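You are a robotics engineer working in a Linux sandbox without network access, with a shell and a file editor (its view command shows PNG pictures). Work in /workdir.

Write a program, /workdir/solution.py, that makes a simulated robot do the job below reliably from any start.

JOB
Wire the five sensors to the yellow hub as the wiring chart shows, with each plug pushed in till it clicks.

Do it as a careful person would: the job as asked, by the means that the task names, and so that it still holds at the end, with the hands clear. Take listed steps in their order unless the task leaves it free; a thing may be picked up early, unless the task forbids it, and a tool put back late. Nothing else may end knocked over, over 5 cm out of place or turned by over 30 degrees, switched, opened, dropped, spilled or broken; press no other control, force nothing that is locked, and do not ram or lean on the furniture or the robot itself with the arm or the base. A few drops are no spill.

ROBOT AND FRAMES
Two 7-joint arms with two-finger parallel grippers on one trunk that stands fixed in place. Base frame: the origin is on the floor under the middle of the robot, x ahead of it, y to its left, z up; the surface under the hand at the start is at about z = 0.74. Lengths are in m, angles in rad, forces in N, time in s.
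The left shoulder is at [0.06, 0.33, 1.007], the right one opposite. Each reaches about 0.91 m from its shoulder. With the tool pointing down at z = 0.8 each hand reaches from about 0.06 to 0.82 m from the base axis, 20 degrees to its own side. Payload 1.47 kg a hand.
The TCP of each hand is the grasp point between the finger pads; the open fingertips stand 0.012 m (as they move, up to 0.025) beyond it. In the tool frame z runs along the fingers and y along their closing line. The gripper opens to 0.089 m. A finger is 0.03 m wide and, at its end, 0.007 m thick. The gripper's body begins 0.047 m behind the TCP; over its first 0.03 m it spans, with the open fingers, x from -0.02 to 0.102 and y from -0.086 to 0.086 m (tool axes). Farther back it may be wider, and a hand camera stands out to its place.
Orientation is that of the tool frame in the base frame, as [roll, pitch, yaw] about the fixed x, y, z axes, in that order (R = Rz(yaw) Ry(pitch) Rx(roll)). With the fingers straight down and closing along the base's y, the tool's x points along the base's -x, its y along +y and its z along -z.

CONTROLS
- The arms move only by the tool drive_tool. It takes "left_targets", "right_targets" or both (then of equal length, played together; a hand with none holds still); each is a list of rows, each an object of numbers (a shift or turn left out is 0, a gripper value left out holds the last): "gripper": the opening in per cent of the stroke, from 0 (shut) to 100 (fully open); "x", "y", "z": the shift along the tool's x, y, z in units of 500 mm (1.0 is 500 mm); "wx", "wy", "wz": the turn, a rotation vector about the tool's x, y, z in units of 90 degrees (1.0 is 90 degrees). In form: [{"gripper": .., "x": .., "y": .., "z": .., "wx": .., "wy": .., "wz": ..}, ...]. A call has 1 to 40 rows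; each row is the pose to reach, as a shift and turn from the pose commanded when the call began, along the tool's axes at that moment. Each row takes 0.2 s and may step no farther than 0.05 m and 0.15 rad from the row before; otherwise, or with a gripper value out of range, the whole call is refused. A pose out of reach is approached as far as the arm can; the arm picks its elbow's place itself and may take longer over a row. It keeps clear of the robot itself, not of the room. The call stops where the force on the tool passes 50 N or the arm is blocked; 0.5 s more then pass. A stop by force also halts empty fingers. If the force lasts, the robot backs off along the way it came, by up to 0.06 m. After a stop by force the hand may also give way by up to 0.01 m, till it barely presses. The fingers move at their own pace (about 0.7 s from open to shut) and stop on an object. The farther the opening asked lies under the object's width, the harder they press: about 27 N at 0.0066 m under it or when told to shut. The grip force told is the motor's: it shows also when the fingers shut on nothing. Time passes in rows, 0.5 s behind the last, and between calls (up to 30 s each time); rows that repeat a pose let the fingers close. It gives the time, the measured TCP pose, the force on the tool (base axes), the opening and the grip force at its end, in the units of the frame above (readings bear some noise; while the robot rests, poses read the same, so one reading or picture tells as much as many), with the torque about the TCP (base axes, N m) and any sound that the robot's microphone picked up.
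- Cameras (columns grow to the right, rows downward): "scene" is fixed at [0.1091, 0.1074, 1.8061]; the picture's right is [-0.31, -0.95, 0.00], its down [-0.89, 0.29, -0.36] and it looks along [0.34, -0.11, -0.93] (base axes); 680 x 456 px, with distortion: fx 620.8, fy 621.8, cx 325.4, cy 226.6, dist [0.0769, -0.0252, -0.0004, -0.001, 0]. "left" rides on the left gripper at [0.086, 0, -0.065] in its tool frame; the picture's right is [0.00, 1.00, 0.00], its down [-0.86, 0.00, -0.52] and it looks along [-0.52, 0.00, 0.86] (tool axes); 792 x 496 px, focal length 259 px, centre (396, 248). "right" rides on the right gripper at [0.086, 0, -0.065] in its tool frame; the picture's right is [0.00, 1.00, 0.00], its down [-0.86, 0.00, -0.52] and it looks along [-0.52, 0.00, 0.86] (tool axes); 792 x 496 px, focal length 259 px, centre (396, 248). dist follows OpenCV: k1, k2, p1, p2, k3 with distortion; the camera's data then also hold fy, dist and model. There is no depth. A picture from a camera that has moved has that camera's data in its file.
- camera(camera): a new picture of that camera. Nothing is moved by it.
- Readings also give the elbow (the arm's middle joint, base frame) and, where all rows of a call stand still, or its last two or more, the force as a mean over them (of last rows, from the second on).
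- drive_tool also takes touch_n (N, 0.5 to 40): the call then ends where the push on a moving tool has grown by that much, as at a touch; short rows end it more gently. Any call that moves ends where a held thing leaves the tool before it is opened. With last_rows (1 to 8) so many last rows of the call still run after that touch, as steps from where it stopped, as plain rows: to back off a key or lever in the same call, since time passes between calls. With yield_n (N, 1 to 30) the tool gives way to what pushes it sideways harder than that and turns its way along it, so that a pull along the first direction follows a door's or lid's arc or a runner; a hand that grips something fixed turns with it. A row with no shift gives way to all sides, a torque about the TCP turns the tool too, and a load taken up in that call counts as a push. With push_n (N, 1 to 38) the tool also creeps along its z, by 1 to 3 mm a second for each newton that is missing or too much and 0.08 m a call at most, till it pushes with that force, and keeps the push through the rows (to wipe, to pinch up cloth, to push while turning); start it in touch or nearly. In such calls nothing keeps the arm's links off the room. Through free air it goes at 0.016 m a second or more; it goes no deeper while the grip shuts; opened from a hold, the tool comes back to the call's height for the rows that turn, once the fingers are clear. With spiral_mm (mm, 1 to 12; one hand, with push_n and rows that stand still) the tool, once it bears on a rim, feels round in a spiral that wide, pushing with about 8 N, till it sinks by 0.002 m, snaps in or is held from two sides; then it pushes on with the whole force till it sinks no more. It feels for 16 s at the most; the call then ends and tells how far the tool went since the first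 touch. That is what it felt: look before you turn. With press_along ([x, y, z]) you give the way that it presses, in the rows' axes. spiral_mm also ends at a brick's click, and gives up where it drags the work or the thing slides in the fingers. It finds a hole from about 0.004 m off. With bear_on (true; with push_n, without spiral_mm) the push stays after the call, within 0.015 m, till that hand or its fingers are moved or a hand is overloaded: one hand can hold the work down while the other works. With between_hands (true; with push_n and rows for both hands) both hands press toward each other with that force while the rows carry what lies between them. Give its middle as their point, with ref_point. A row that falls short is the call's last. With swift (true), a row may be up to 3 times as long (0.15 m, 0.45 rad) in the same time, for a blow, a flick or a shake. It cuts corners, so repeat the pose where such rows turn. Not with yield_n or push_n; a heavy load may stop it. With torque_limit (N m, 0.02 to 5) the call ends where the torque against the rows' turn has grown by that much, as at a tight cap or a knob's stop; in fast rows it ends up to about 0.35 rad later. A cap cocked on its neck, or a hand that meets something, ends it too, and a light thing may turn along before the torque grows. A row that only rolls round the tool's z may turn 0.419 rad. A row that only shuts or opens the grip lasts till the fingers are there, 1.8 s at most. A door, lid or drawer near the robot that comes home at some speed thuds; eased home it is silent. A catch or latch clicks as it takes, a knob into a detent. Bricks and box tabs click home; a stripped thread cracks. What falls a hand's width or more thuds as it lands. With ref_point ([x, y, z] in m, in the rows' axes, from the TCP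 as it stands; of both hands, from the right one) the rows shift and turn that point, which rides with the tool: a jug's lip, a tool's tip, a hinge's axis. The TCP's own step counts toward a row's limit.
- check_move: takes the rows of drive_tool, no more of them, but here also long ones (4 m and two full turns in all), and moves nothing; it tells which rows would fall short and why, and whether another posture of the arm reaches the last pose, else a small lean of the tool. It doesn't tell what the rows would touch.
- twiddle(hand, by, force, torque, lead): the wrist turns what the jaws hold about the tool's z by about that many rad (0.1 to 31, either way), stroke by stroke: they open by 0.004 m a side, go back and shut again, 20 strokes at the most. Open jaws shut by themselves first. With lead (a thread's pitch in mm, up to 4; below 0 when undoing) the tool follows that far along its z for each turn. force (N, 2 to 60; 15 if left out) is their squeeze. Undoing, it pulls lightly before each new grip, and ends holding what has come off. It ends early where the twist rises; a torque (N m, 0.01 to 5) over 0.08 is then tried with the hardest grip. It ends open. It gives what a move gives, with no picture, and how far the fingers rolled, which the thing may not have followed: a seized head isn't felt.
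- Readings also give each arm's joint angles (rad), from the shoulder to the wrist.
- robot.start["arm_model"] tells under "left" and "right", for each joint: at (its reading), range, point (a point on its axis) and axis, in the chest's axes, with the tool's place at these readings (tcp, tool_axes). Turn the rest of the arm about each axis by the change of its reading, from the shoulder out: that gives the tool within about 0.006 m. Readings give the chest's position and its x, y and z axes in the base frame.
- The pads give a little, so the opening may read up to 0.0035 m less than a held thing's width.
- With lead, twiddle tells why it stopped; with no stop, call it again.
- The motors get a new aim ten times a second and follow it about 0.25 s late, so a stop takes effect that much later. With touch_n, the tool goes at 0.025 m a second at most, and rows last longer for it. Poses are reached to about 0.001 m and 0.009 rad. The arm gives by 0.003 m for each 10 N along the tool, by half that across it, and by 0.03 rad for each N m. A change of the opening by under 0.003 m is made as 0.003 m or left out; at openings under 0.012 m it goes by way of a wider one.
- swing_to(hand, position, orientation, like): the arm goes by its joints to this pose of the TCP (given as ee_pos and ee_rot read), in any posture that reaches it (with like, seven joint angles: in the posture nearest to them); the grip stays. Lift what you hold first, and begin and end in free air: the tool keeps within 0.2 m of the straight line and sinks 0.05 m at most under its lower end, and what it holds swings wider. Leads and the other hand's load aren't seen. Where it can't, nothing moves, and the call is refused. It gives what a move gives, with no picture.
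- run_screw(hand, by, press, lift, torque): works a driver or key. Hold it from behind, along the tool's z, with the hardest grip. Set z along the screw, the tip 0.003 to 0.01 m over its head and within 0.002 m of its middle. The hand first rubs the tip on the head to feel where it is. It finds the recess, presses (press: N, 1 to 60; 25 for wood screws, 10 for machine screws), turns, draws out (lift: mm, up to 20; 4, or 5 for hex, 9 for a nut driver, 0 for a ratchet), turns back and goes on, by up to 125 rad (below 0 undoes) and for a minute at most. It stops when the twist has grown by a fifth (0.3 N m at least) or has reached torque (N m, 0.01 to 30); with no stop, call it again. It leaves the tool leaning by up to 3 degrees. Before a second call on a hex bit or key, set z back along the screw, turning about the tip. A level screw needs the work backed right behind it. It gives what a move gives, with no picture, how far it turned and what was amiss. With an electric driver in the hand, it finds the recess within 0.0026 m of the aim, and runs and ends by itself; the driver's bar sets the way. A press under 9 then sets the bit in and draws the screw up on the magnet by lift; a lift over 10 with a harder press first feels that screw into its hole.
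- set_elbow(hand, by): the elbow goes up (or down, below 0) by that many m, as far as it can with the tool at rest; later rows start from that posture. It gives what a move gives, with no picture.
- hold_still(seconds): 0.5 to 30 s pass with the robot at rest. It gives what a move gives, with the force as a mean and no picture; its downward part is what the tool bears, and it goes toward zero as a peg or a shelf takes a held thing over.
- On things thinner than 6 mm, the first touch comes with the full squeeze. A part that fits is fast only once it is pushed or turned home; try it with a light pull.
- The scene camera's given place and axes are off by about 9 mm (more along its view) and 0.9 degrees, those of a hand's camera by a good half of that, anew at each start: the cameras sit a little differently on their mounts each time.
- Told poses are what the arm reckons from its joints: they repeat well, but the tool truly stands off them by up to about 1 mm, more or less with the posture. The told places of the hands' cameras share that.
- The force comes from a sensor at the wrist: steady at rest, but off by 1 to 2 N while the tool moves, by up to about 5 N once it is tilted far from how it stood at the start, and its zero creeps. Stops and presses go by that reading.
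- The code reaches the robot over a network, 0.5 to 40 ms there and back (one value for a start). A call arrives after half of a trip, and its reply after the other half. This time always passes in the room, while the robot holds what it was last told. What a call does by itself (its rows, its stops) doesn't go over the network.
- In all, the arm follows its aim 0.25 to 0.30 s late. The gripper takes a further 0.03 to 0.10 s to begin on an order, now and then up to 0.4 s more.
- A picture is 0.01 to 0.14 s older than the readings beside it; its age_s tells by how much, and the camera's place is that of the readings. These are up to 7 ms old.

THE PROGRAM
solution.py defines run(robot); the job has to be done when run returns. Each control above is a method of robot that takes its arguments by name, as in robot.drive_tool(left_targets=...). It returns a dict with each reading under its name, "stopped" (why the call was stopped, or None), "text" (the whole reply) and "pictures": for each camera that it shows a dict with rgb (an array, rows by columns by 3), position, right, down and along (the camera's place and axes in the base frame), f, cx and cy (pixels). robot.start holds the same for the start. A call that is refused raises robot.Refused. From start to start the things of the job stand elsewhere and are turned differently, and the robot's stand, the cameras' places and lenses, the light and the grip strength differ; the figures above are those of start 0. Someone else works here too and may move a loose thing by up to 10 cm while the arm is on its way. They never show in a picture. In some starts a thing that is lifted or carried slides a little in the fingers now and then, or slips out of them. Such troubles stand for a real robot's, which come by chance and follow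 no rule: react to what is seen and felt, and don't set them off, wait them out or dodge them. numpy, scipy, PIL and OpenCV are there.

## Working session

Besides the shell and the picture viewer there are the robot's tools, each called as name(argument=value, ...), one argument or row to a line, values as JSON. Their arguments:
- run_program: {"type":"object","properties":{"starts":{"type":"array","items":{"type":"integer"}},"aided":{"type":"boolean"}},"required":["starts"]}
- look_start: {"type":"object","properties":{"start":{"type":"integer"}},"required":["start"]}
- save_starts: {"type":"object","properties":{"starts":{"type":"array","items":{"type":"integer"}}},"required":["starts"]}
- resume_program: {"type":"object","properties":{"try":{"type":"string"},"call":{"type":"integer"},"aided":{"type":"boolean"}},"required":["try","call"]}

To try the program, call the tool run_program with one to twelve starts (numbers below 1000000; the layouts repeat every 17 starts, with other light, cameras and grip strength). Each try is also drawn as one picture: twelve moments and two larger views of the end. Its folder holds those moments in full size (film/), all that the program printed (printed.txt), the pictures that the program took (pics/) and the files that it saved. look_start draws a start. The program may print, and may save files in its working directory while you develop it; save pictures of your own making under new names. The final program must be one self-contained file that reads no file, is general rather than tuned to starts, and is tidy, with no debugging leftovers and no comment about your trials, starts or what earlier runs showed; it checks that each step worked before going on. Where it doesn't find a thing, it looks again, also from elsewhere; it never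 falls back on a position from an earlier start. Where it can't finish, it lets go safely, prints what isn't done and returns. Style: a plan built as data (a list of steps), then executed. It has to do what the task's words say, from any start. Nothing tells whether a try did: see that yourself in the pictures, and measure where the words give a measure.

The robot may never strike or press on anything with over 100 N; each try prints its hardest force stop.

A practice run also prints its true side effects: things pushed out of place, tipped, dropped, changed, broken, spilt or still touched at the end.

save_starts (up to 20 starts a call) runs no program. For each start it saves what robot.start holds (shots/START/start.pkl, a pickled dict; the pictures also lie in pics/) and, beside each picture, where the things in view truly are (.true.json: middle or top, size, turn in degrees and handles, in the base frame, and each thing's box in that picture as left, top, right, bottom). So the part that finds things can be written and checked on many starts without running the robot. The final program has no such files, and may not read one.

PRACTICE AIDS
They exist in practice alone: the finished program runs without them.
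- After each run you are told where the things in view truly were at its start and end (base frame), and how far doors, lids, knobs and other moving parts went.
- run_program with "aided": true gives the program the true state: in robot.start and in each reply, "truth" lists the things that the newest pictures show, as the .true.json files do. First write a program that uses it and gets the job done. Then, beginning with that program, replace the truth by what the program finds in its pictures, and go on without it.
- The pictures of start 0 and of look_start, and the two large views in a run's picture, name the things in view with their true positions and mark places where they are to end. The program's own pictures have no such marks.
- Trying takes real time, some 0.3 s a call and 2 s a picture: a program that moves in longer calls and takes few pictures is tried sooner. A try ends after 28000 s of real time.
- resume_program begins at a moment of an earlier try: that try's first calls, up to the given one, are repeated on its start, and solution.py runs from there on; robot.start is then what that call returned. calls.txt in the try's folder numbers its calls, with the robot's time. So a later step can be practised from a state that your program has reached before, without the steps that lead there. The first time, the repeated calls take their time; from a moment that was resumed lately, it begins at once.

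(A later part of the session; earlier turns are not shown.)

```bash
cd /workdir; cat runs/028_start214/printed.txt | head -120; cat dev/src/g_run.py
```

```text
done: find the board
done: find the chart
done: measure the board
done: read the chart
done: find the leads
done: plug the lead between port 2 and sensor 4 from the left into port 2
done: plug the lead between port 2 and sensor 4 from the left into sensor 4 from the left
done: plug the lead between port 5 and sensor 3 from the left into port 5
done: plug the lead between port 5 and sensor 3 from the left into sensor 3 from the left
done: plug the lead between sensor 1 from the left and port 3 into sensor 1 from the left
plug the lead between sensor 1 from the left and port 3 into port 3: the fingers did not close on the plug
plug the lead between sensor 1 from the left and port 3 into port 3: no hand can get at the plug
plug the lead between sensor 1 from the left and port 3 into port 3: no hand can get at the plug
done: free a lead that is stuck
done: look for a plug that has popped out
plug the lead between sensor 1 from the left and port 3 into sensor 1 from the left: the plug slid out of the fingers
plug the lead between sensor 1 from the left and port 3 into sensor 1 from the left: the fingers did not close on the plug
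done: plug the lead between sensor 1 from the left and port 3 into sensor 1 from the left
plug the lead between sensor 1 from the left and port 3 into port 3: the right hand fell short (stopped in row 5 (right hand): the held thing left the tool; the commanded pose is now the measured one)
plug the lead between sensor 1 from the left and port 3 into port 3: the plug slid out of the fingers
plug the lead between sensor 1 from the left and port 3 into port 3: the fingers did not close on the plug
plug the lead between sensor 1 from the left and port 3 into port 3: the plug slid out of the fingers
plug the lead between sensor 1 from the left and port 3 into port 3: no hand can get at the plug
done: free a lead that is stuck
done: look for a plug that has popped out
done: plug the lead between sensor 1 from the left and port 3 into sensor 1 from the left
done: plug the lead between port 1 and sensor 2 from the left into port 1
done: plug the lead between port 1 and sensor 2 from the left into sensor 2 from the left
done: plug the lead between sensor 5 from the left and port 4 into sensor 5 from the left
done: plug the lead between sensor 5 from the left and port 4 into port 4
done: inspect the sockets
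done: clear the hands
plug the lead between sensor 1 from the left and port 3 into port 3: no hand can get at the plug
done: clear the hands
plug the lead between sensor 1 from the left and port 3 into port 3: no hand can get at the plug
done: free a lead that is stuck
done: look for a plug that has popped out
plug the lead between sensor 1 from the left and port 3 into sensor 1 from the left: something is in the way of the hand
done: plug the lead between sensor 1 from the left and port 3 into sensor 1 from the left
done: inspect the sockets
done: clear the hands
plug the lead between sensor 1 from the left and port 3 into port 3: no hand can get at the plug
done: clear the hands
plug the lead between sensor 1 from the left and port 3 into port 3: no hand can get at the plug
done: free a lead that is stuck
done: look for a plug that has popped out
done: plug the lead between sensor 1 from the left and port 3 into sensor 1 from the left
done: inspect the sockets
done: clear the hands
plug the lead between sensor 1 from the left and port 3 into port 3: no hand can get at the plug
done: clear the hands
plug the lead between sensor 1 from the left and port 3 into port 3: no hand can get at the plug
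done: free a lead that is stuck
done: look for a plug that has popped out
done: clear the hands
plug the lead between sensor 1 from the left and port 3 into sensor 1 from the left: something is in the way of the hand
done: clear the hands
plug the lead between sensor 1 from the left and port 3 into sensor 1 from the left: the plug slid out of the fingers
done: plug the lead between sensor 1 from the left and port 3 into sensor 1 from the left
done: inspect the sockets
plug the lead between sensor 1 from the left and port 3 into port 3: no hand can get at the plug
plug the lead between sensor 1 from the left and port 3 into port 3: no hand can get at the plug
done: free a lead that is stuck
done: look for a plug that has popped out
done: plug the lead between sensor 1 from the left and port 3 into sensor 1 from the left
done: inspect the sockets
done: clear the hands
NOT DONE: plug the lead between sensor 1 from the left and port 3 into port 3
# ---------------------------------------------------------------- the plan

@dataclass
class Step:
    """What to do, and how often at most. The action gets the number of its earlier attempts and raises Trouble
    when one of its checks fails. Where work can come undone again, stands tells whether it has."""
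    what: str
    action: callable
    stands: callable = None
    tries: int = 6
    attempts: int = 0
    succeeded: bool = False

    @property
    def done(self):
        return self.stands() if self.stands else self.succeeded

    def attempt(self, job):
        try:
            self.action(self.attempts)
            self.succeeded = True
            print(f"done: {self.what}")
        except Exception as trouble:
            print(f"{self.what}: {trouble}")
            with suppress(Trouble):
                job.free_hands()
        self.attempts += 1


def survey_plan(job):
    return [Step("find the board", job.find_board), Step("find the chart", job.find_chart),
            Step("measure the board", job.measure_board), Step("read the chart", job.read_chart),
            Step("find the leads", job.find_leads)]


def wiring_plan(job):
    """The chart's lines from the middle of the board outward, each served by a lead from its own side."""
    on_left = sum(job.board.local(lead.loose[0].middle)[1] > 0 for lead in job.leads)
    pairs = sorted(enumerate(job.ports), key=lambda pair: -SOCKETS[list(pair), 1].sum())
    sides = [1 if k < on_left else -1 for k in range(len(pairs))]
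    wires = [Wire(tuple(sorted(pair, key=lambda s: -side * SOCKETS[s, 1])), side) for pair, side in zip(pairs, sides)]
    wires.sort(key=lambda wire: abs(SOCKETS[list(wire.sockets), 1].sum()))
    plugging = [Step(f"plug the lead between {' and '.join(map(socket_name, wire.sockets))} into {socket_name(socket)}",
                     partial(job.plug_in, wire, socket), partial(job.is_filled, socket), tries=16)
                for wire in wires for socket in wire.sockets]
    return [Step("look for a plug that has popped out", job.inspect, partial(job.none_since_inspection, "pop"), tries=12),
            Step("free a lead that is stuck", job.pull_out, lambda: not job.stuck_leads(), tries=8),
            *plugging,
            Step("inspect the sockets", job.inspect, partial(job.none_since_inspection, "pop", "snap"), tries=12),
            Step("clear the hands", job.clear_hands, lambda: all(map(job.is_parked, job.arms)), tries=12)]


def execute(job, plan):
    """Keep at the first step that is not done, but let the others have their turn after many attempts.
    Returns the steps that are left undone."""
    while todo := [step for step in plan if not step.done and step.attempts < step.tries]:
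        min(todo, key=lambda step: step.attempts // 8).attempt(job)
    return [step for step in plan if not step.done]


def run(robot):
    job = Wiring(robot)
    for step in survey_plan(job):
        if execute(job, [step]):
            print(f"NOT DONE: {step.what}, and all of the wiring")
            return
    for step in execute(job, wiring_plan(job)):
        print(f"NOT DONE: {step.what}")
```

```bash
cd /workdir; cat dev/src/f3_wiring.py
```

```text
# ---------------------------------------------------------------- handling plugs

PATIENCE = 5  # so many failures with a lead's second plug, and its first is pulled out for a new beginning


def tap_pattern():
    """Offsets along and across the heading at which to feel for a hole, the likeliest first."""
    i, j = grid(np.arange(-4, 5), np.arange(-3, 4)).T
    offsets = 0.0011 * np.column_stack([i + j % 2 / 2, j * np.sqrt(0.75)])
    return offsets[np.argsort(np.hypot(offsets[:, 0] / 1.4, offsets[:, 1]), kind="stable")[:31]]


class Insertion:
    """A held plug on its way into a socket."""

    def __init__(self, arm, heading, held, top):
        self.arm, self.heading, self.held, self.top = arm, heading, held, top
        self.snaps = arm.sounds["snap"]
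        self.lean = angles(self.over(0)[1])[1]
        self.zero = self.aim = None

    @property
    def tip(self):
        return self.arm.place + self.arm.axes @ self.held.tip

    @property
    def depth(self):
        return self.top[2] - self.tip[2]

    @property
    def clicked(self):
        return self.arm.sounds["snap"] > self.snaps

    def over(self, offset):
        return seat_pose(self.held, self.top + offset, self.heading)

    def press(self, load, rock=0.0):
        """One step toward pushing down with this load; the tip is held on its line, which gives way to side force."""
        force, tip = self.arm.read("force") - self.zero, self.tip
        axes = frame(self.heading, self.lean + np.radians(rock))
        self.aim += 0.00012 * np.clip(force[:2], -4, 4)
        goal = np.r_[tip[:2] + 1.4 * (self.aim - tip[:2]), tip[2] - 0.00045 * np.clip(load - force[2], -7, 4.5)]
        self.arm.drive((goal - axes @ self.held.tip, axes))
        if not self.arm.holds_plug:
            raise Trouble("the plug has left the fingers")

    def touch_down(self):
        """Come down on the socket. A cable that lies across it is shoved off from the side with the plug's nose."""
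        for aside in [np.zeros(3), *(0.011 * level(self.heading + np.radians([90, 0, 270, 180])))]:
            self.arm.go(self.over(aside + 0.007 * UP), step=0.012)
            self.zero = self.arm.read("force")
            if aside.any():
                if self.arm.drive(self.over(aside + 0.001 * UP), step=0.0012, touch_n=2.5):
                    continue
                self.arm.drive(self.over(0.001 * UP), step=0.002, touch_n=8)
            if not self.arm.shift(-0.018 * UP, step=0.0012, touch_n=2.5):
                raise Trouble("the plug met no socket")
            if self.depth > -0.002:
                return
        raise Trouble("something lies across the socket")

    def sinks(self, rim):
        """Push a little harder where the plug stands, and tell whether its nose goes in."""
        self.aim = self.tip[:2]
        for load in (4, 7, 10, 12, 13):
            self.press(load)
            if self.depth > np.clip(rim + 0.003, 0.0025, 0.004):
                return True
        for _ in range(2):
            self.press(6)
        return False

    def find_hole(self):
        """Tap around on the socket's rim, and try each place where the plug comes to stand deeper."""
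        rim = self.depth
        moves = np.diff(tap_pattern(), axis=0) @ level(self.heading + np.array([0, np.pi / 2]))
        for k, move in enumerate(moves):
            if (k == 0 or self.depth > rim + 0.0009) and self.sinks(rim):
                return
            rim = min(rim, self.depth)
            self.arm.shift(0.006 * UP, move + 0.006 * UP, move + 0.006 * UP, move + 0.0025 * UP, move)
        raise Trouble("the plug did not find the hole")

    def push_home(self):
        """Push ever harder, and rock the plug a little, till it clicks; then press it right down."""
        pushes = [(load, 0) for load in (11, 14, 17, 19, 21, 21)]
        pushes += [(load, rock) for load in (21, 25, 29) for rock in (-2, -4, 0, 2, 4, 0)]
        for load, rock in pushes:
            if not self.clicked and self.depth < SEATED_DEPTH + 0.004:
                self.press(load, rock)
        if not self.clicked:
            raise Trouble("the plug did not click")
        for rock in (0, 1.5, -1.5, 0):
            self.press(23, rock)

    def run(self):
        try:
            self.touch_down()
            self.find_hole()
            self.push_home()
        finally:
            if self.aim is not None and self.arm.holds_plug:
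                for load in (12, 4, 1) if self.clicked else (15, 10, 4, 0, -3):
                    self.press(load)
            if not self.clicked:
                self.arm.shift(0.025 * UP, step=0.005)


@dataclass
class Wire:
    """One line of the chart: its two sockets, the side of the board whose lead is to join them, and that lead."""
    sockets: tuple
    side: int
    lead: Lead = None
    tried: list = field(default_factory=list)


class Wiring(Survey):
    """The steps that move plugs."""

    def __init__(self, robot):
        super().__init__(robot)
        self.inspected = Counter()
        self.headings_used = [[] for _ in SOCKETS]

    def is_filled(self, socket):
        return any(socket in lead.sockets for lead in self.leads)

    def none_since_inspection(self, *sounds):
        return all(self.sounds[sound] == self.inspected[sound] for sound in sounds)

    def stuck_leads(self):
        return [lead for lead in self.leads if len(lead.sockets) == 1 and lead.failures >= PATIENCE]

    def choose_lead(self, wire):
        """The unused lead nearest to the board, if possible on the wire's side of it; kept till it has failed often."""
        def cost(lead):
            y = np.mean([self.board.local(plug.middle)[1] for plug in lead.loose])
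            return abs(y) + 0.3 * (y * wire.side < 0) + 0.1 * lead.failures - 0.35 * (lead is wire.lead)

        if wire.lead is None or not set(wire.lead.sockets) & set(wire.sockets):
            wire.lead = min((lead for lead in self.leads if not lead.sockets), key=cost)
        return wire.lead

    def litter(self, lead, plug):
        """The covered spots of the table, without the plug's own."""
        own = lead.spots[plug.gaps(lead.spots, 0.1) > 0.0125]
        return np.vstack([own] + [other.spots for other in self.leads if other is not lead])

    def best_route(self, wire, socket):
        """The cheapest route, with those made dearer that are like ones tried in vain."""
        def cost(route):
            return route.cost + 8 * self.board.gap(route.plug.middle) + sum(map(route.likeness, wire.tried))

        lead = wire.lead
        options = [route for plug in lead.loose for route in routes(
            self.arms, self.board, lead, plug, socket, self.obstacles(but=plug), self.litter(lead, plug))]
        route = min(options, key=cost, default=None)
        if route is None or np.isinf(route.cost):
            raise OutOfReach("no hand can get at the plug")
        wire.tried.append(replace(route, plug=replace(route.plug)))
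        return route

    def come_near(self, arm, place, axes, q):
        near = place + 0.04 * UP - 0.03 * axes[:, 2]
        self.travel(arm, arm.chain.within_reach(near[None], axes[None], q)[1][0])

    def pick_up(self, lead, route):
        """Take the plug in the light grip, or firmly where the fingers cannot get down far enough for that."""
        arm, plug, grasp = route.arm, route.plug, route.grasp
        place, axes = grasp.pose(plug)
        self.come_near(arm, place, axes, route.q)
        seen = closer_look(self.snap(arm), lead.hue, plug)
        if seen is None and grasp.part == "body":
            raise Trouble("the plug is not where it was seen")
        plug.move_to(seen or plug)
        place, axes = grasp.pose(plug)
        arm.go((place + 0.016 * UP, axes), opening=grasp.opening, step=0.005, touch_n=6)
        if arm.drive((place, axes), step=0.002, touch_n=3):
            arm.shift(0.0005 * UP)
        for opening in (LIGHT, 0) if grasp.part == "body" else (0,):
            arm.grip(opening)
            if arm.holds_plug if grasp.part == "body" else arm.holds_something:
                return in_tool(plug, arm.place, arm.axes)
        raise Trouble("the fingers did not close on the plug")

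    def lay_down(self, arm, held, plug, stage, q, grasp):
        """Carry the held plug to a stage and set it on the table there."""
        axes = grasp.pose(stage)[1]
        start, place = arm.place + arm.axes @ held.middle, stage.middle - axes @ held.middle
        across = self.board.gap(np.linspace(start, stage.middle, 20)).min() < 0.015
        self.carry(arm, held, q, (place + 0.01 * UP, axes), 0.85 if across else TABLE + 0.03)
        arm.drive((place - 0.0005 * UP, axes), step=0.003, touch_n=4)
        plug.move_to(stage)

    def settle(self, arm, lead, plug, slant):
        """Tilt the lightly closed fingers to the slanted grasp, slide them down to the table and shut them.
        That lays the plug flat, so it is known how it lies in the hand; if it looks otherwise, it is gripped anew."""
        if arm.read("gripper_force") > 8:
            arm.grip(LIGHT)
        tilts = [Grasp(tilt).pose(plug) for tilt in spread(slant, SLANT, 0.1)[1:]]
        if tilts and arm.drive(*tilts, touch_n=12):
            raise Trouble("something is in the way of the hand")
        for _ in range(3):
            if not arm.shift(-0.009 * UP, step=0.001, touch_n=4):
                raise Trouble("the fingers did not come down on the table")
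            table = (arm.place + arm.axes @ HEEL)[2]
            arm.grip(0)
            if not arm.holds_plug:
                raise Trouble("the plug slid out of the fingers")
            view = self.snap(arm)
            flat = Plug(plug.tip + np.clip(table - TABLE, -0.002, 0.002) * UP, plug.way)
            held = held_plug(view, lead.hue, in_tool(flat, arm.place, arm.axes))
            surplus = 0.0 if held is None else overhang(held) - overhang(USUAL_HOLD)
            if held is not None:
                if -0.008 < surplus < 0.005 and -0.002 < nose_excess(view, held) < 0.0008 and arm.read("width") < 0.0154:
                    return held
                plug.move_to(flat_plugs(arm.place + arm.axes @ held.middle, bearing(plug.way)))
            arm.grip(LIGHT + 0.004)
            arm.shift(0.0035 * UP + surplus * plug.way)
            arm.grip(LIGHT)
        raise Trouble("the plug does not lie flat in the fingers")

    def take(self, wire, socket):
        """Get a plug of the wire's lead into the slanted grasp of a hand that can reach the socket."""
        for _ in range(3):
            self.find(wire.lead)
            route = self.best_route(wire, socket)
            arm, plug, held = route.arm, route.plug, self.pick_up(wire.lead, route)
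            if route.stage is not None:
                self.lay_down(arm, held, plug, route.stage, route.stage_q, route.grasp)
            if not route.lets_go:
                return arm, plug, self.settle(arm, wire.lead, plug, route.grasp.slant)
            self.let_go(arm)
        raise Trouble("the plug does not come to lie within reach")

    def let_go(self, arm):
        arm.grip(OPENING)
        arm.shift(0.03 * UP - 0.05 * arm.axes[:, 2], step=0.02)

    def back_out(self, arm):
        """Lift the empty hand off the board; where a cable has caught on its camera, draw it out from under."""
        axes = arm.axes
        for _ in range(4):
            top = arm.chain.within_reach(np.array([[*arm.place[:2], 1.0]]), axes[None], arm.joints)[0][0]
            if not arm.drive((top, axes), step=0.01, touch_n=5):
                return
            places = arm.place - 0.025 * UP - np.outer(spread(0, 0.1, 0.02), level(angles(axes)[0]))
            gaps = clearance(places, np.array([axes] * len(places)), OPENING, self.chart)
            arm.drive(*[(place, axes) for place in places[np.minimum.accumulate(gaps) > 0.02]], step=0.01, touch_n=8)

    def hover(self, arm, lead, plug, held, socket):
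        """Bring the plug over the socket, if possible from another side than before, and look at both.
        Returns the heading, the hold and the socket's top."""
        top = self.board.socket(socket)
        seats = seatings(arm, top, held, plug.at(0.12), self.obstacles(but=plug))
        if not len(seats):
            raise Trouble("the hand cannot stand the plug over its socket")
        costs = onward_costs(arm, arm.joints[None], plug[None], seats, top, self.board.socket(lead.sockets))[0]
        for used in self.headings_used[socket]:
            costs += np.exp(-(wrap(HEADINGS[seats.index] - used) / 0.6) ** 2)
        best = costs.argmin()
        heading = HEADINGS[seats.index[best]]
        self.headings_used[socket].append(heading)
        height = 0.86 if any(other.sockets for other in self.leads) else 0.82
        self.carry(arm, held, seats.q[best], seat_pose(held, top + 0.045 * UP, heading), height)
        view = self.snap(arm)
        held, hole = held_plug(view, lead.hue, held) or held, socket_hole(view, top)
        if not arm.holds_plug or not 0.016 < overhang(held) < 0.039:
            raise Trouble("the plug has slid in the fingers")
        return heading, held, top if hole is None else (top + hole) / 2

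    def refuge(self, plug):
        """A place on the plug's side of the board, so far from the table's edge that no lead reaches over it."""
        side = np.sign(self.board.local(plug.middle)[1])
        return flat_plugs(self.board.world([0.17, 0.44 * side, 0]), self.board.yaw + 0.8 * side)

    def put_back(self, arm, lead, held, plug, like):
        """Lay the held plug where it was taken from or, if its lead is in no socket, in the refuge."""
        wish = plug if lead.sockets else self.refuge(plug)
        lead.spots = wish.at([0.3])
        laid, costs = stages(self.board, lead, wish, self.litter(lead, wish))
        costs += 25 * np.linalg.norm(laid.middle - wish.middle, axis=1)
        found = slanted_grasps(arm, laid, costs, self.obstacles(but=plug))
        if len(found):
            best = (found.cost + effort(like[None], found.q)[0]).argmin()
            self.lay_down(arm, held, plug, laid[found.index[best]], found.q[best], Grasp())

    def plug_in(self, wire, socket, attempt):
        lead = self.choose_lead(wire)
        lead.failures += 1
        try:
            arm, plug, held = self.take(wire, socket)
        except OutOfReach:
            lead.failures += PATIENCE // 2
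            raise
        posture = arm.joints
        try:
            Insertion(arm, *self.hover(arm, lead, plug, held, socket)).run()
        except Trouble:
            if arm.holds_plug:
                self.put_back(arm, lead, held, plug, posture)
            raise
        lead.sockets.append(socket)
        lead.loose, lead.failures = [other for other in lead.loose if other is not plug] or [plug], 0
        wire.tried.clear()
        self.let_go(arm)
        self.back_out(arm)

    def pull_out(self, attempt):
        """Unplug a lead whose other plug is not to be had, and draw it out onto the open table."""
        lead = self.stuck_leads()[0]
        (socket,), plug = lead.sockets, lead.loose[0]
        top = self.board.socket(socket)
        options = [(cost + 15 * max(0, -arm.sign * self.refuge(plug).tip[1]), arm, k, q) for arm in self.arms
                   for k, q, cost in seatings(arm, top, USUAL_HOLD, plug.middle, self.obstacles(but=socket))]
        if not options:
            raise Trouble("no hand can get at the plug")
        _, arm, k, q = sorted(options, key=lambda option: option[0])[attempt % len(options)]
        place, axes = seat_pose(USUAL_HOLD, self.board.seated(socket).tip, HEADINGS[k])
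        self.come_near(arm, place, axes, q)
        arm.go((place, axes), opening=OPENING, step=0.005, touch_n=8)
        arm.grip(0)
        arm.shift(0.04 * UP, step=0.003)
        if not arm.holds_plug:
            raise Trouble("the plug did not come out")
        lead.sockets, lead.failures = [], 0
        self.put_back(arm, lead, USUAL_HOLD, plug, arm.joints)
        self.let_go(arm)

    def free_hands(self):
        """After a mishap: set down whatever a hand still holds, and draw the low hands back."""
        for arm in self.arms:
            if arm.holds_something and arm.place[2] > TABLE + 0.03:
                arm.shift((TABLE + 0.03 - arm.place[2]) * UP, step=0.005, touch_n=3)
            if arm.holds_something or arm.place[2] < 0.9:
                self.let_go(arm)

    def inspect(self, attempt):
        """See that each socket that took a plug still holds it; one that does not seem to gets a look of its own."""
        heard, heading = self.sounds.copy(), np.pi + self.board.yaw
        views = self.look_twice(self.board.world([-0.055, 0, 0.79]), 0.26, heading)
        for lead in self.leads:
            for socket in lead.sockets[:]:
                plug = self.board.seated(socket)
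                if not any(shows_plug(view, lead.hue, plug) for view in views):
                    views += self.look_twice(plug.middle, 0.24, heading + 0.5)
                if not any(shows_plug(view, lead.hue, plug) for view in views):
                    print(f"{socket_name(socket)} is empty again")
                    lead.sockets.remove(socket)
                    lead.loose = [plug]
        self.inspected = heard

    def clear_hands(self, attempt):
        for arm in self.arms:
            self.park(arm)
```

```bash
cd /workdir; cat dev/src/e_plan.py dev/src/f1_cell.py
```

```text
# ---------------------------------------------------------------- choosing poses

SLANT = np.radians(60)  # of the fingers toward the plug's tip, in the grasp that can plug it in
OPENING = 0.025
LIGHT = 2 * PLUG_RADIUS - 0.00075  # closed to this, the pads carry a plug but let it turn and slide under a push
CAMERA = np.array([0.086, 0.0, -0.065])
SIGHT = unit([-0.216, 0.0, 0.976])  # through the middle of the rows that the fingers leave free
HEEL = np.array([-FINGER_HALF, 0.0, FINGER_END])  # the fingers' lowest corner in a slanted grasp


@dataclass(frozen=True)
class Grasp:
    """A way to take a plug: by its body or, where the fingers have no room beside that, by its nose or cable.
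    Flipped puts the camera at the cable's end; aside moves the fingers off centre."""
    slant: float = SLANT
    flipped: bool = False
    part: str = "body"
    aside: float = 0.0

    @property
    def opening(self):
        return dict(body=OPENING, nose=0.017, cable=0.015)[self.part]

    @property
    def kind(self):
        return self.flipped, self.part

    @property
    def cost(self):
        if self.part == "body":
            return 1 + 3 * self.flipped + 0.2 * self.slant + 200 * abs(self.aside)
        return 6 + self.flipped - self.slant + 200 * abs(self.aside)

    def pose(self, plug, depth=None):
        """The hand's pose, with the fingers' lowest corner depth under the plug's axis."""
        sign, heading, rise = -1 if self.flipped else 1, bearing(plug.way), np.arcsin(plug.way[..., 2])
        along, usual = dict(body=(0.031 - 0.004 * self.slant / SLANT, np.interp(self.slant, [0, 0.4], [0.002, 0.004])),
                            nose=(0.0105 - 0.011 * np.tan(self.slant), 0.004),
                            cable=(0.083 - 0.022 * self.slant, 0.006))[self.part]
        corner = plug.at(along) + apply(frame(heading, rise), [0, self.aside, depth or usual])
        axes = frame(heading + np.pi * self.flipped, sign * (self.slant + rise))
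        return corner - apply(axes, HEEL * [sign, 1, 1]), axes


GRASPS = [Grasp(np.radians(slant), flipped, part, aside)
          for part, slants, play in (("body", (0, 20, 40, 55), 0.0033), ("nose", (10, 25), 0.0025), ("cable", (15, 35, 55), 0.003))
          for slant in slants for flipped in (False, True) for aside in (0, -play, play)]


def in_tool(plug, place, axes):
    """The plug in tool axes, once the fingers have centred it."""
    return Plug((plug.tip - place) @ axes * [1, 0, 1], unit(plug.way @ axes * [1, 0, 1]))


def seat_pose(held, tip, heading):
    """The pose that stands a held plug upright with its tip at the given place."""
    axes = frame(heading, np.arctan2(held.way[2], held.way[0]) - np.pi / 2)
    return tip - apply(axes, held.tip), axes


FLAT_PLUG = Plug(np.zeros(3), level(0.0))
USUAL_HOLD = in_tool(FLAT_PLUG, *Grasp().pose(FLAT_PLUG, PLUG_RADIUS))


def overhang(held):
    """How far a held plug's tip stands out beyond the fingers' heel."""
    return (held.tip - HEEL) @ held.way


def crowding(gaps, least, ample):
    """A cost that grows as gaps shrink below ample, and is infinite below least."""
    return np.where(gaps < least, np.inf, np.clip((ample - gaps) / (ample - least), 0, None) ** 2)


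@dataclass
class Choices:
    """Postures with their costs, and which of the poses asked for each one reaches."""
    index: np.ndarray
    q: np.ndarray
    cost: np.ndarray

    def __len__(self):
        return len(self.cost)

    def __iter__(self):
        return zip(self.index, self.q, self.cost)


def choices(arm, places, axes, costs, balls):
    usable = np.flatnonzero(np.isfinite(costs))
    if not len(usable):
        return Choices(usable, np.zeros((0, 7)), np.zeros(0))
    index, q, strain = arm.chain.postures(places[usable], axes[usable])
    cost = costs[usable[index]] + strain + crowding(arm_clearance(arm.chain, q, balls), 0.005, 0.04)
    keep = np.isfinite(cost) & (strain < 2.5)
    return Choices(usable[index[keep]], q[keep], cost[keep])


def effort(a, b, free_roll=4.0):
    """The cost of going from each of the postures a to each of the postures b; long rolls would wind up a cable."""
    roll = np.abs(a[:, None, 6] - b[:, 6])
    return 0.25 * roll + 2 * np.maximum(roll - free_roll, 0) + 0.1 * np.abs(a[:, None, :6] - b[:, :6]).sum(2)


def viewpoints(arm, target, distance, heading, lean, balls, freedom):
    """Postures from which the arm's camera sees a target, the cheaper the nearer to the given heading and lean."""
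    headings, leans = grid(HEADINGS[::2] + heading, np.radians([0, -10, -20, -30, 10]) + lean).T
    axes = frame(headings, leans)
    places = target - apply(axes, CAMERA + distance * SIGHT)
    costs = (wrap(headings - heading) / freedom) ** 2 + ((leans - lean) / 0.4) ** 2
    near = costs < 4
    costs[near] += crowding(clearance(places[near], axes[near], STROKE, balls), 0.025, 0.05)
    return choices(arm, places, axes, np.where(near, costs, np.inf), balls)


def seatings(arm, top, held, source, balls):
    """Postures that push a held plug home, the cheaper the more the hand keeps out of a cable coming from source."""
    places, axes = seat_pose(held, top - SEATED_DEPTH * UP, HEADINGS)
    costs = 2 * crowding(clearance(places, axes, OPENING, balls), 0.002, 0.015)
    return choices(arm, places + 0.03 * UP, axes, costs + 0.5 * (1 + np.cos(HEADINGS - bearing(source - top))), balls)


def onward_costs(arm, q, plugs, seats, top, anchors):
    """The cost of going from each posture q, holding its plug, to each seating. Where the lead's other end is
    fast at an anchor, the cable must not get wound round the fingers, or they would pull the plug out again."""
    costs = effort(q, seats.q) + seats.cost
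    for anchor in anchors:
        before, after = bearing(anchor - plugs.middle), bearing(anchor - top)
        cable = wrap(before - bearing(-plugs.way)) + wrap(after - before) + arm.chain.heading(q)
        costs += 3 * np.maximum(np.abs(cable[:, None] - arm.chain.heading(seats.q)) - 2.2, 0) ** 2
    return costs


def slanted_grasps(arm, plugs, costs, balls):
    """Slanted grasps of any of the plugs."""
    places, axes = Grasp().pose(plugs)
    return choices(arm, places, axes, costs + crowding(clearance(places, axes, OPENING, balls), 0.002, 0.01), balls)


def flat_plugs(middles, headings):
    way = level(headings)
    return Plug(middles * [1, 1, 0] + (TABLE + PLUG_RADIUS) * UP + 0.028 * way, way)


def stages(board, lead, plug, litter):
    """Ways for the plug to lie on the table beside the board, with the costs of bringing it there. A lead that
    is in no socket swings round as a whole, so it is turned less and kept farther from the table's edge."""
    nearest, turning = (-0.16, 0.4) if lead.sockets else (-0.12, 0.8)
    cells = grid(spread(nearest, 0.16, 0.04), np.outer([1, -1], spread(0.23, 0.44, 0.03)).ravel(), HEADINGS[::2])
    poses = cells[:, None] + grid([-0.013, 0, 0.013], [-0.01, 0, 0.01], [0])
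    laid = flat_plugs(board.world(poses * [1, 1, 0]), poses[..., 2])
    turns = wrap(poses[..., 2] - bearing(plug.way))
    costs = 4 * np.linalg.norm(laid.middle - plug.middle, axis=-1) + turning * np.abs(turns)
    if not lead.sockets:
        rest = level(board.yaw - turns) @ (lead.spots[::8] - plug.middle).T
        costs += 25 * np.maximum(TABLE_EDGE + 0.05 - poses[..., 0] - rest.min(-1, initial=0), 0)
    costs += crowding(np.minimum(board.gap(laid.tip), board.gap(laid.at(0.08))), 0.015, 0.04)
    if len(litter):
        spots = KDTree(litter[:, :2])
        gaps = [spots.query(laid.at(s)[..., :2])[0] - room for s, room in ((0.01, 0.011), (0.03, 0.018), (0.05, 0.018))]
        costs += np.minimum(2 * crowding(np.min(gaps, 0), 0, 0.015), 4)
    for socket in lead.sockets:
        costs += crowding(0.34 - np.linalg.norm((laid.at(0.1) - board.socket(socket))[..., :2], axis=-1), 0, 0.08)
    best = np.arange(len(cells)), costs.argmin(1)
    keep = np.argsort(costs[best])[:600]
    return laid[best][keep], costs[best][keep]


def overturned(plug, stage, loose):
    """A stage turned farther where the plug is to be let go, since its cable springs back."""
    heading = bearing(stage.way)
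    return flat_plugs(stage.middle, heading + loose * np.clip(2 * wrap(heading - bearing(plug.way)), -0.7, 0.7))


@dataclass
class Route:
    """How a plug gets into the slanted grasp: at once, or by way of a stage where it is laid down."""
    cost: float
    arm: Arm
    plug: Plug
    q: np.ndarray
    grasp: Grasp = Grasp()
    stage: Plug = None
    stage_q: np.ndarray = None
    lets_go: bool = False

    def likeness(self, other):
        """Counts 2 for taking the same part of an unmoved plug, and 1 for ending in the same place the same way."""
        same_pick = self.grasp.part == other.grasp.part and np.linalg.norm(self.plug.tip - other.plug.tip) < 0.006
        same_way = (self.arm, self.grasp.kind, self.stage is None) == (other.arm, other.grasp.kind, other.stage is None)
        apart = np.linalg.norm((self.stage or self.plug).at(0.06) - (other.stage or other.plug).at(0.06))
        return 2 * same_pick + (same_way and apart < 0.03)


def picks(arm, plug, balls):
    """The arm's cheapest grasps of a plug, two of each kind, with posture and cost."""
    places, axes = map(np.array, zip(*[grasp.pose(plug) for grasp in GRASPS]))
    costs, best = [], {}
    for grasp, place, tool in zip(GRASPS, places, axes):
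        gaps = clearance(place + np.outer([0, 0.004], UP), np.array([tool] * 2), grasp.opening, balls)
        full, shallow = 2 * crowding(gaps, -0.001, 0.005)
        costs.append(grasp.cost + min(full, shallow + 1.5 + 3 * grasp.slant))
    found = choices(arm, places, axes, np.array(costs), balls)
    for k in np.argsort(found.cost):
        best.setdefault(GRASPS[found.index[k]].kind, []).append((GRASPS[found.index[k]], found.q[k], found.cost[k]))
    return [pick for ranked in best.values() for pick in ranked[:2]]


def routes(arms, board, lead, plug, socket, balls, litter):
    """The best routes of each kind for bringing a plug to a socket."""
    laid, lay_costs = stages(board, lead, plug, litter)
    starts = [(arm, *pick) for arm in arms for pick in picks(arm, plug, balls)]
    top, anchors = board.socket(socket), board.socket(lead.sockets)

    def takings(arm, seats, plugs, costs):
        found = slanted_grasps(arm, plugs, costs + (0 if len(seats) else np.inf), balls)
        if len(found):
            found.cost += onward_costs(arm, found.q, plugs[found.index], seats, top, anchors).min(1)
        return found

    for taker in arms:
        seats = seatings(taker, top, USUAL_HOLD, plug.at(0.12), balls)
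        if plug.flat and plug.gaps(litter).min(initial=1) > 0.021:
            found = takings(taker, seats, plug[None], 0.0)
            yield from (Route(cost, taker, plug, q) for q, cost in zip(found.q, found.cost))
        takes = takings(taker, seats, laid, lay_costs)
        best = np.argsort(takes.cost)[:40]
        for arm, grasp, first, pick_cost in starts if len(takes) else ():
            lets_go = grasp.kind != Grasp().kind or arm is not taker
            stage = overturned(plug, laid[takes.index[best]], lets_go)
            places, axes = grasp.pose(stage)
            costs = takes.cost[best] + crowding(clearance(places, axes, grasp.opening, balls), 0.002, 0.01)
            lays = choices(arm, places, axes, costs + pick_cost + 3 * (arm is not taker), balls)
            for k, q, cost in zip(lays.index, lays.q, lays.cost + effort(first[None], lays.q, 2.0)[0]):
                if not lets_go:
                    cost += 2 * max(0, abs(q[6] - takes.q[best[k], 6]) - 1.5)
                yield Route(cost, arm, plug, first, grasp, stage[k], q, lets_go)


# ---------------------------------------------------------------- moving about

class Cell:
    """The robot with what it knows of the things."""

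    def __init__(self, robot):
        self.robot = robot
        self.readings, self.sounds = dict(robot.start), Counter()
        self.arms = [Arm(robot, side, self.readings, self.sounds) for side in ("left", "right")]
        self.board = None
        self.chart = np.zeros((0, 4))
        self.leads = []

    def obstacles(self, but=None):
        """The things as balls; but is a loose plug, or the socket of a seated one, to leave out."""
        plugs = [plug for lead in self.leads for plug in lead.loose if plug is not but]
        plugs += [self.board.seated(s) for lead in self.leads for s in lead.sockets if s != but]
        fixed = [self.board.balls()] if self.board else []
        return np.vstack(fixed + [self.chart] + [plug.balls() for plug in plugs])

    def canopy(self, height=0.07, radius=0.04):
        """The obstacles with the room that cables take up over their sockets."""
        arches = [[*(self.board.socket(s) + height * UP), radius] for lead in self.leads for s in lead.sockets]
        return np.vstack([self.obstacles()] + arches)

    def is_parked(self, arm):
        return arm.place[1] * arm.sign > 0.38 and arm.place[2] > 1.0

    def park(self, arm):
        place = np.array([[0.36, 0.42 * arm.sign, 1.08]])
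        self.swing_over(arm, arm.chain.solve(place, frame([0.0], 0.0), arm.chain.REST)[0][0])

    def travel(self, arm, q):
        other = self.arms[arm is self.arms[0]]
        if not self.is_parked(other):
            self.park(other)
        self.swing_over(arm, q)

    def swing_over(self, arm, q):
        """Take the empty hand to a posture by the lowest way that is clear: up, across and down."""
        ends, balls, ways = np.array([arm.joints, q]), self.canopy(0.09, 0.08), []
        places, axes, _, _ = arm.chain.forward(ends)
        for height in (0.87, 0.92, 0.97, 1.02, 1.07, 1.12):
            low = places[:, 2] < height - 0.005
            tops, high = arm.chain.within_reach(np.maximum(places, [-np.inf, -np.inf, height]), axes, ends)
            between = np.linspace(*np.where(low[:, None], high, ends), 20)
            path, tools, _, _ = arm.chain.forward(between[1:-1])
            gap = min(clearance(path, tools, STROKE, balls).min(), path[:, 2].min() - TABLE - 0.06,
                      arm_clearance(arm.chain, between[1:-1], balls).min())
            ways.append((min(gap, 0.025), -height, low, tops[0], between[-1]))
            if gap > 0.025:
                break
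        _, _, low, top, above = max(ways, key=lambda way: way[:2])
        if low[0]:
            arm.shift(top - places[0])
        arm.swing(above)
        if low[1]:
            arm.go((places[1], axes[1]))

    def snap(self, arm):
        picture = arm.call("camera", camera=arm.side)["pictures"][arm.side]
        return View(picture, (arm.place, arm.axes), arm.mount, arm.cast)

    def look(self, arms, target, distance, heading, lean=0.0, freedom=0.6):
        """A picture of a target by whichever of the arms gets there most easily, and that arm."""
        best, balls = (np.inf,), self.canopy()
        for arm in arms:
            found = viewpoints(arm, target, distance, heading, lean, balls, freedom)
            if len(found):
                costs = found.cost + effort(arm.joints[None], found.q)[0] + 3 * max(0, -arm.sign * target[1])
                best = min(best, (costs.min(), arm, found.q[costs.argmin()]), key=lambda option: option[0])
        if np.isinf(best[0]):
            raise Trouble(f"no hand can look at {np.round(target, 2)}")
        _, arm, q = best
        self.travel(arm, q)
        return self.snap(arm), arm

    def look_twice(self, target, distance, heading):
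        """Two pictures of a target from places side by side."""
        view, arm = self.look(self.arms, target, distance, heading, freedom=1.2)
        places, axes = arm.place + np.outer([0.12, -0.12], arm.axes[:, 1]), np.array([arm.axes] * 2)
        strain = arm.chain.solve(places, axes, arm.joints)[1]
        costs = strain + 2 * crowding(clearance(places, axes, STROKE, self.canopy()), 0.02, 0.05)
        if np.isinf(costs.min()):
            raise Trouble("there is no room for a second view")
        arm.drive((places[costs.argmin()], arm.axes))
        return [view, self.snap(arm)]

    def carry(self, arm, held, q, goal, height):
        """Bring the held plug to a pose, no lower than height on the way, turning the way that posture q needs."""
        (heading, lean), (last_heading, last_lean) = angles(arm.axes), angles(goal[1])
        yaw = np.diff(arm.chain.heading([arm.joints, q]))[0]
        yaw += wrap(last_heading - heading - yaw)
        start, end = arm.place + arm.axes @ held.middle, goal[0] + goal[1] @ held.middle
        shares = np.linspace(0, 1, int(max(abs(yaw) / 0.3, np.linalg.norm(end - start) / 0.04)) + 3)
        axes = frame(heading + yaw * shares, lean + (last_lean - lean) * shares)
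        places = start + (end - start) * shares[:, None] - axes @ held.middle
        places[:, 2] = np.maximum(places[:, 2], height - (axes @ held.tip)[:, 2])
        places, _ = arm.chain.within_reach(places, axes, np.linspace(arm.joints, q, len(places)))
        arm.go(*zip(places, axes), goal)
```

```bash
cd /workdir; cat dev/src/f2_survey.py dev/src/c_world.py
```

```text
# ---------------------------------------------------------------- taking stock

class Survey(Cell):
    """The steps that find the things."""

    def __init__(self, robot):
        super().__init__(robot)
        self.chart_view, self.board_views, self.ports = None, [], None

    def find_board(self, attempt):
        if attempt:
            target = np.array([0.62, 0.2 * (-1) ** attempt, TABLE])
            views = [self.look(self.arms, target, 0.48, np.pi, np.radians(-20))[0]]
        else:
            views = [View(self.robot.start["pictures"][arm.side], neutral=arm.cast) for arm in self.arms]
        self.board = rough_board(views)
        if self.board is None:
            raise Trouble("the yellow hub is not in sight")

    def find_chart(self, attempt):
        target = self.board.world([0.18, (0, 0.08, -0.08)[attempt % 3], 0.87])
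        self.chart_view, _ = self.look(self.arms, target, 0.39 + 0.01 * attempt, np.pi + self.board.yaw, np.radians(-45))
        pose = chart_pose(self.chart_view, self.board)
        if pose is None:
            raise Trouble("the chart is not in sight")
        self.chart, self.sheet = chart_balls(pose), pose

    def measure_board(self, attempt):
        """Find the board exactly, and with it how the two hand cameras sit."""
        views = []
        for arm in self.arms:
            arm.grip(STROKE)
            target = self.board.world([-0.09, (0.02 + 0.02 * attempt) * arm.sign, 0.76])
            views.append([self.look([arm], target, distance, np.pi + self.board.yaw + arm.sign * heading, lean)[0]
                          for distance, heading, lean in ((0.25, 0.17, 0.0), (0.26, 1.3, 0.09), (0.17, 0.52, -0.26))])
        self.board = rough_board([own[0] for own in views]) or self.board
        result = calibrate(views, self.board)
        if result is None:
            raise Trouble("the board's labels do not show clearly")
        self.board, (self.arms[0].mount, self.arms[1].mount) = result
        self.board_views += views[0] + views[1]

    def read_chart(self, attempt):
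        if attempt:
            self.find_chart(attempt)
        if attempt > 1:
            self.measure_board(attempt - 1)
        self.ports = chart_ports(self.chart_view, self.sheet, self.board_views, self.board)
        if self.ports is None:
            raise Trouble("the chart does not read clearly")

    def find_leads(self, attempt):
        x, y = ((-0.1, 0.38), (0.0, 0.3), (-0.15, 0.5), (-0.2, 0.28))[attempt % 4]
        for arm in self.arms[::-1]:
            view, _ = self.look([arm], self.board.world([x, y * arm.sign, TABLE]), 0.38, np.pi, freedom=0.4)
            for lead in leads_in(view, self.board):
                own_side = self.board.local(lead.loose[0].tip)[1] * arm.sign > 0
                if own_side and all(abs(wrap(lead.hue - other.hue)) > 0.25 for other in self.leads):
                    self.leads.append(lead)
        if len(self.leads) < len(self.ports):
            raise Trouble(f"only {len(self.leads)} leads are in sight")

    def rescan(self, target, distance, heading):
        """Look at a place and bring up to date what is known of the leads; returns those of which a loose plug shows."""
        views, seen = self.look_twice(target, distance, heading), []
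        for lead in self.leads:
            lead.spots = covered_spots(views, lead.hue, self.board)
            if len(lead.sockets) < 2:
                plugs = plugs_in_space(views, lead.hue, self.board, [self.board.seated(s) for s in lead.sockets])
                if plugs:
                    lead.loose = plugs[:2 - len(lead.sockets)]
                    seen.append(lead)
        return seen

    def find(self, lead):
        """Find a loose plug of the lead, or both after some failures: where last seen, else all around the board."""
        last = np.mean([plug.at(0.06) for plug in lead.loose], axis=0) * [1, 1, 0] + TABLE * UP
        side, loose, found = np.sign(self.board.local(last)[1]), 2 - len(lead.sockets), []
        around = [(-0.08, 0.15 * side), (0.08, 0.2 * side), (-0.1, 0.38 * side), (-0.08, -0.15 * side),
                  (0.08, -0.2 * side), (-0.22, 0.2 * side), (-0.1, -0.38 * side)]
        for target in [last] + [self.board.world([x, y, TABLE]) for x, y in around]:
            try:
                if lead in self.rescan(target, 0.32, np.pi):
                    lead.loose = found = distinct(lead.loose + found)[:loose]
            except Trouble as trouble:
                print(trouble)
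            if len(found) >= (loose if lead.failures > 2 else 1):
                break
        if not found:
            raise OutOfReach("no loose plug of the lead is in sight")


# ---------------------------------------------------------------- the things

def as_balls(middles, radius):
    """Rows of x, y, z and radius."""
    return np.column_stack([middles, np.broadcast_to(radius, len(middles))])


@dataclass(eq=False)
class Plug:
    """Where a plug's tip is and which way it points."""
    tip: np.ndarray
    way: np.ndarray
    hue: float = 0.0
    match: float = 1.0

    def at(self, s):
        return self.tip - np.asarray(s)[..., None] * self.way

    @property
    def middle(self):
        return self.at(0.028)

    @property
    def flat(self):
        return abs(self.way[2]) + abs(self.tip[2] - TABLE - PLUG_RADIUS) < 1e-6

    def __getitem__(self, index):
        return Plug(self.tip[index], self.way[index], self.hue)

    def move_to(self, other):
        self.tip, self.way = other.tip, other.way

    def balls(self):
        return as_balls(self.at(OUTLINE[:, 0]), OUTLINE[:, 1])

    def gaps(self, points, length=0.05):
        """How far each point lies from the axis between the tip and the given length, seen from above."""
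        way, offsets = self.way[..., None, :2], points[:, :2] - self.tip[..., None, :2]
        along = np.clip((offsets * way).sum(-1, keepdims=True), -length, 0)
        return np.linalg.norm(offsets - along * way, axis=-1)


@dataclass(eq=False)
class Lead:
    """A lead: its loose plugs and the spots of table that it covers as last seen, and the sockets that it is in."""
    hue: float
    loose: list
    spots: np.ndarray = field(default_factory=lambda: np.zeros((0, 3)))
    sockets: list = field(default_factory=list)
    failures: int = 0


def socket_name(index):
    return f"sensor {index + 1} from the left" if index < 5 else f"port {index - 4}"


@dataclass
class Board:
    x: float
    y: float
    yaw: float

    def world(self, points):
        return np.asarray(points) @ turn(self.yaw * UP).T + [self.x, self.y, 0]

    def local(self, points):
        return (np.asarray(points) - [self.x, self.y, 0]) @ turn(self.yaw * UP)

    def socket(self, index):
        return self.world(SOCKETS[index])

    def seated(self, index):
        return Plug(self.socket(index) - SEATED_DEPTH * UP, -UP)

    def balls(self):
        """The board's top faces and sockets."""
        r = 0.004
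        tops = np.vstack([grid(spread(x0 + r, x1 - r, 3 * r), spread(y0 + r, y1 - r, 3 * r), [z - r])
                          for x0, x1, y0, y1, z in [PLATE, HUB] + SENSORS])
        return np.vstack([as_balls(self.world(tops), r), as_balls(self.world(SOCKETS - 0.006 * UP), 0.007)])

    def gap(self, points):
        """How far points lie from the plate, seen from above."""
        xy = self.local(points)[..., :2]
        return np.linalg.norm(xy - np.clip(xy, PLATE[0:4:2], PLATE[1:4:2]), axis=-1)

    def floor(self, points):
        """The height of the plate or the table under the points."""
        return np.where(self.gap(points) > 0, TABLE, PLATE[4])


def hand_boxes(opening):
    """The hand as boxes (low and high corners) in the half y > 0 of its tool frame."""
    h = opening / 2
    return np.array([
        [(-FINGER_HALF, h, 0.012), (FINGER_HALF, h + 0.0075, FINGER_END)],
        [(-FINGER_HALF, h, 0.0), (FINGER_HALF, h + 0.009, 0.012)],
        [(-FINGER_HALF, h, -0.02), (FINGER_HALF, h + 0.017, 0.0)],
        [(-0.018, -1, -0.035), (0.018, h + 0.032, -0.02)],
        [(-0.022, -1, -0.08), (0.022, 0.055 + 0.7 * h, -0.035)],
        [(-0.038, -1, -0.15), (0.038, 0.055, -0.08)],
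        [(-0.060, -1, -0.14), (0.0, 0.03, -0.095)],
        [(0.070, -1, -0.082), (0.102, 0.02, -0.049)],
        [(0.030, -1, -0.125), (0.092, 0.015, -0.075)],
        [(-0.048, -1, -0.29), (0.048, 0.055, -0.15)]])


def clearance(places, axes, opening, balls, reach=0.06):
    """The gap, up to reach, between the hand at each pose and the nearest ball, or between its body and the table."""
    boxes = hand_boxes(opening).astype(np.float32)
    sinks = np.minimum(*(axes[:, None, 2, ::2] * boxes[3:, corner, ::2] for corner in (0, 1))).sum(2).min(1)
    gaps = np.minimum(reach, places[:, 2] + sinks - TABLE)
    for i, (place, tool) in enumerate(zip(places, axes)):
        local = ((balls[:, :3] - place) @ tool).astype(np.float32)
        local[:, 1] = np.abs(local[:, 1])
        near = (local - reach - balls[:, 3:] < [0.102, 0.09, FINGER_END]).all(1) & (local[:, 0] + reach + balls[:, 3] > -0.06)
        if near.any():
            local = local[near, None]
            distance = np.linalg.norm(local - np.clip(local, boxes[:, 0], boxes[:, 1]), axis=2).min(1)
            gaps[i] = min(gaps[i], (distance - balls[near, 3]).min())
    return gaps


def arm_clearance(chain, q, balls):
    """The gap between forearm and wrist in each posture and the table or the nearest of the balls."""
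    points = chain.forward(q)[2]
    along = np.linspace(0, 1, 6)[:, None]
    bones = points[:, None, 3] * (1 - along) + points[:, None, 5] * along
    gaps = bones[..., 2].min(1) - TABLE
    high = balls[balls[:, 2] > TABLE + 0.06, :3]
    if len(high):
        gaps = np.minimum(gaps, np.linalg.norm(bones[:, :, None] - high, axis=3).min((1, 2)))
    return gaps - 0.065
```

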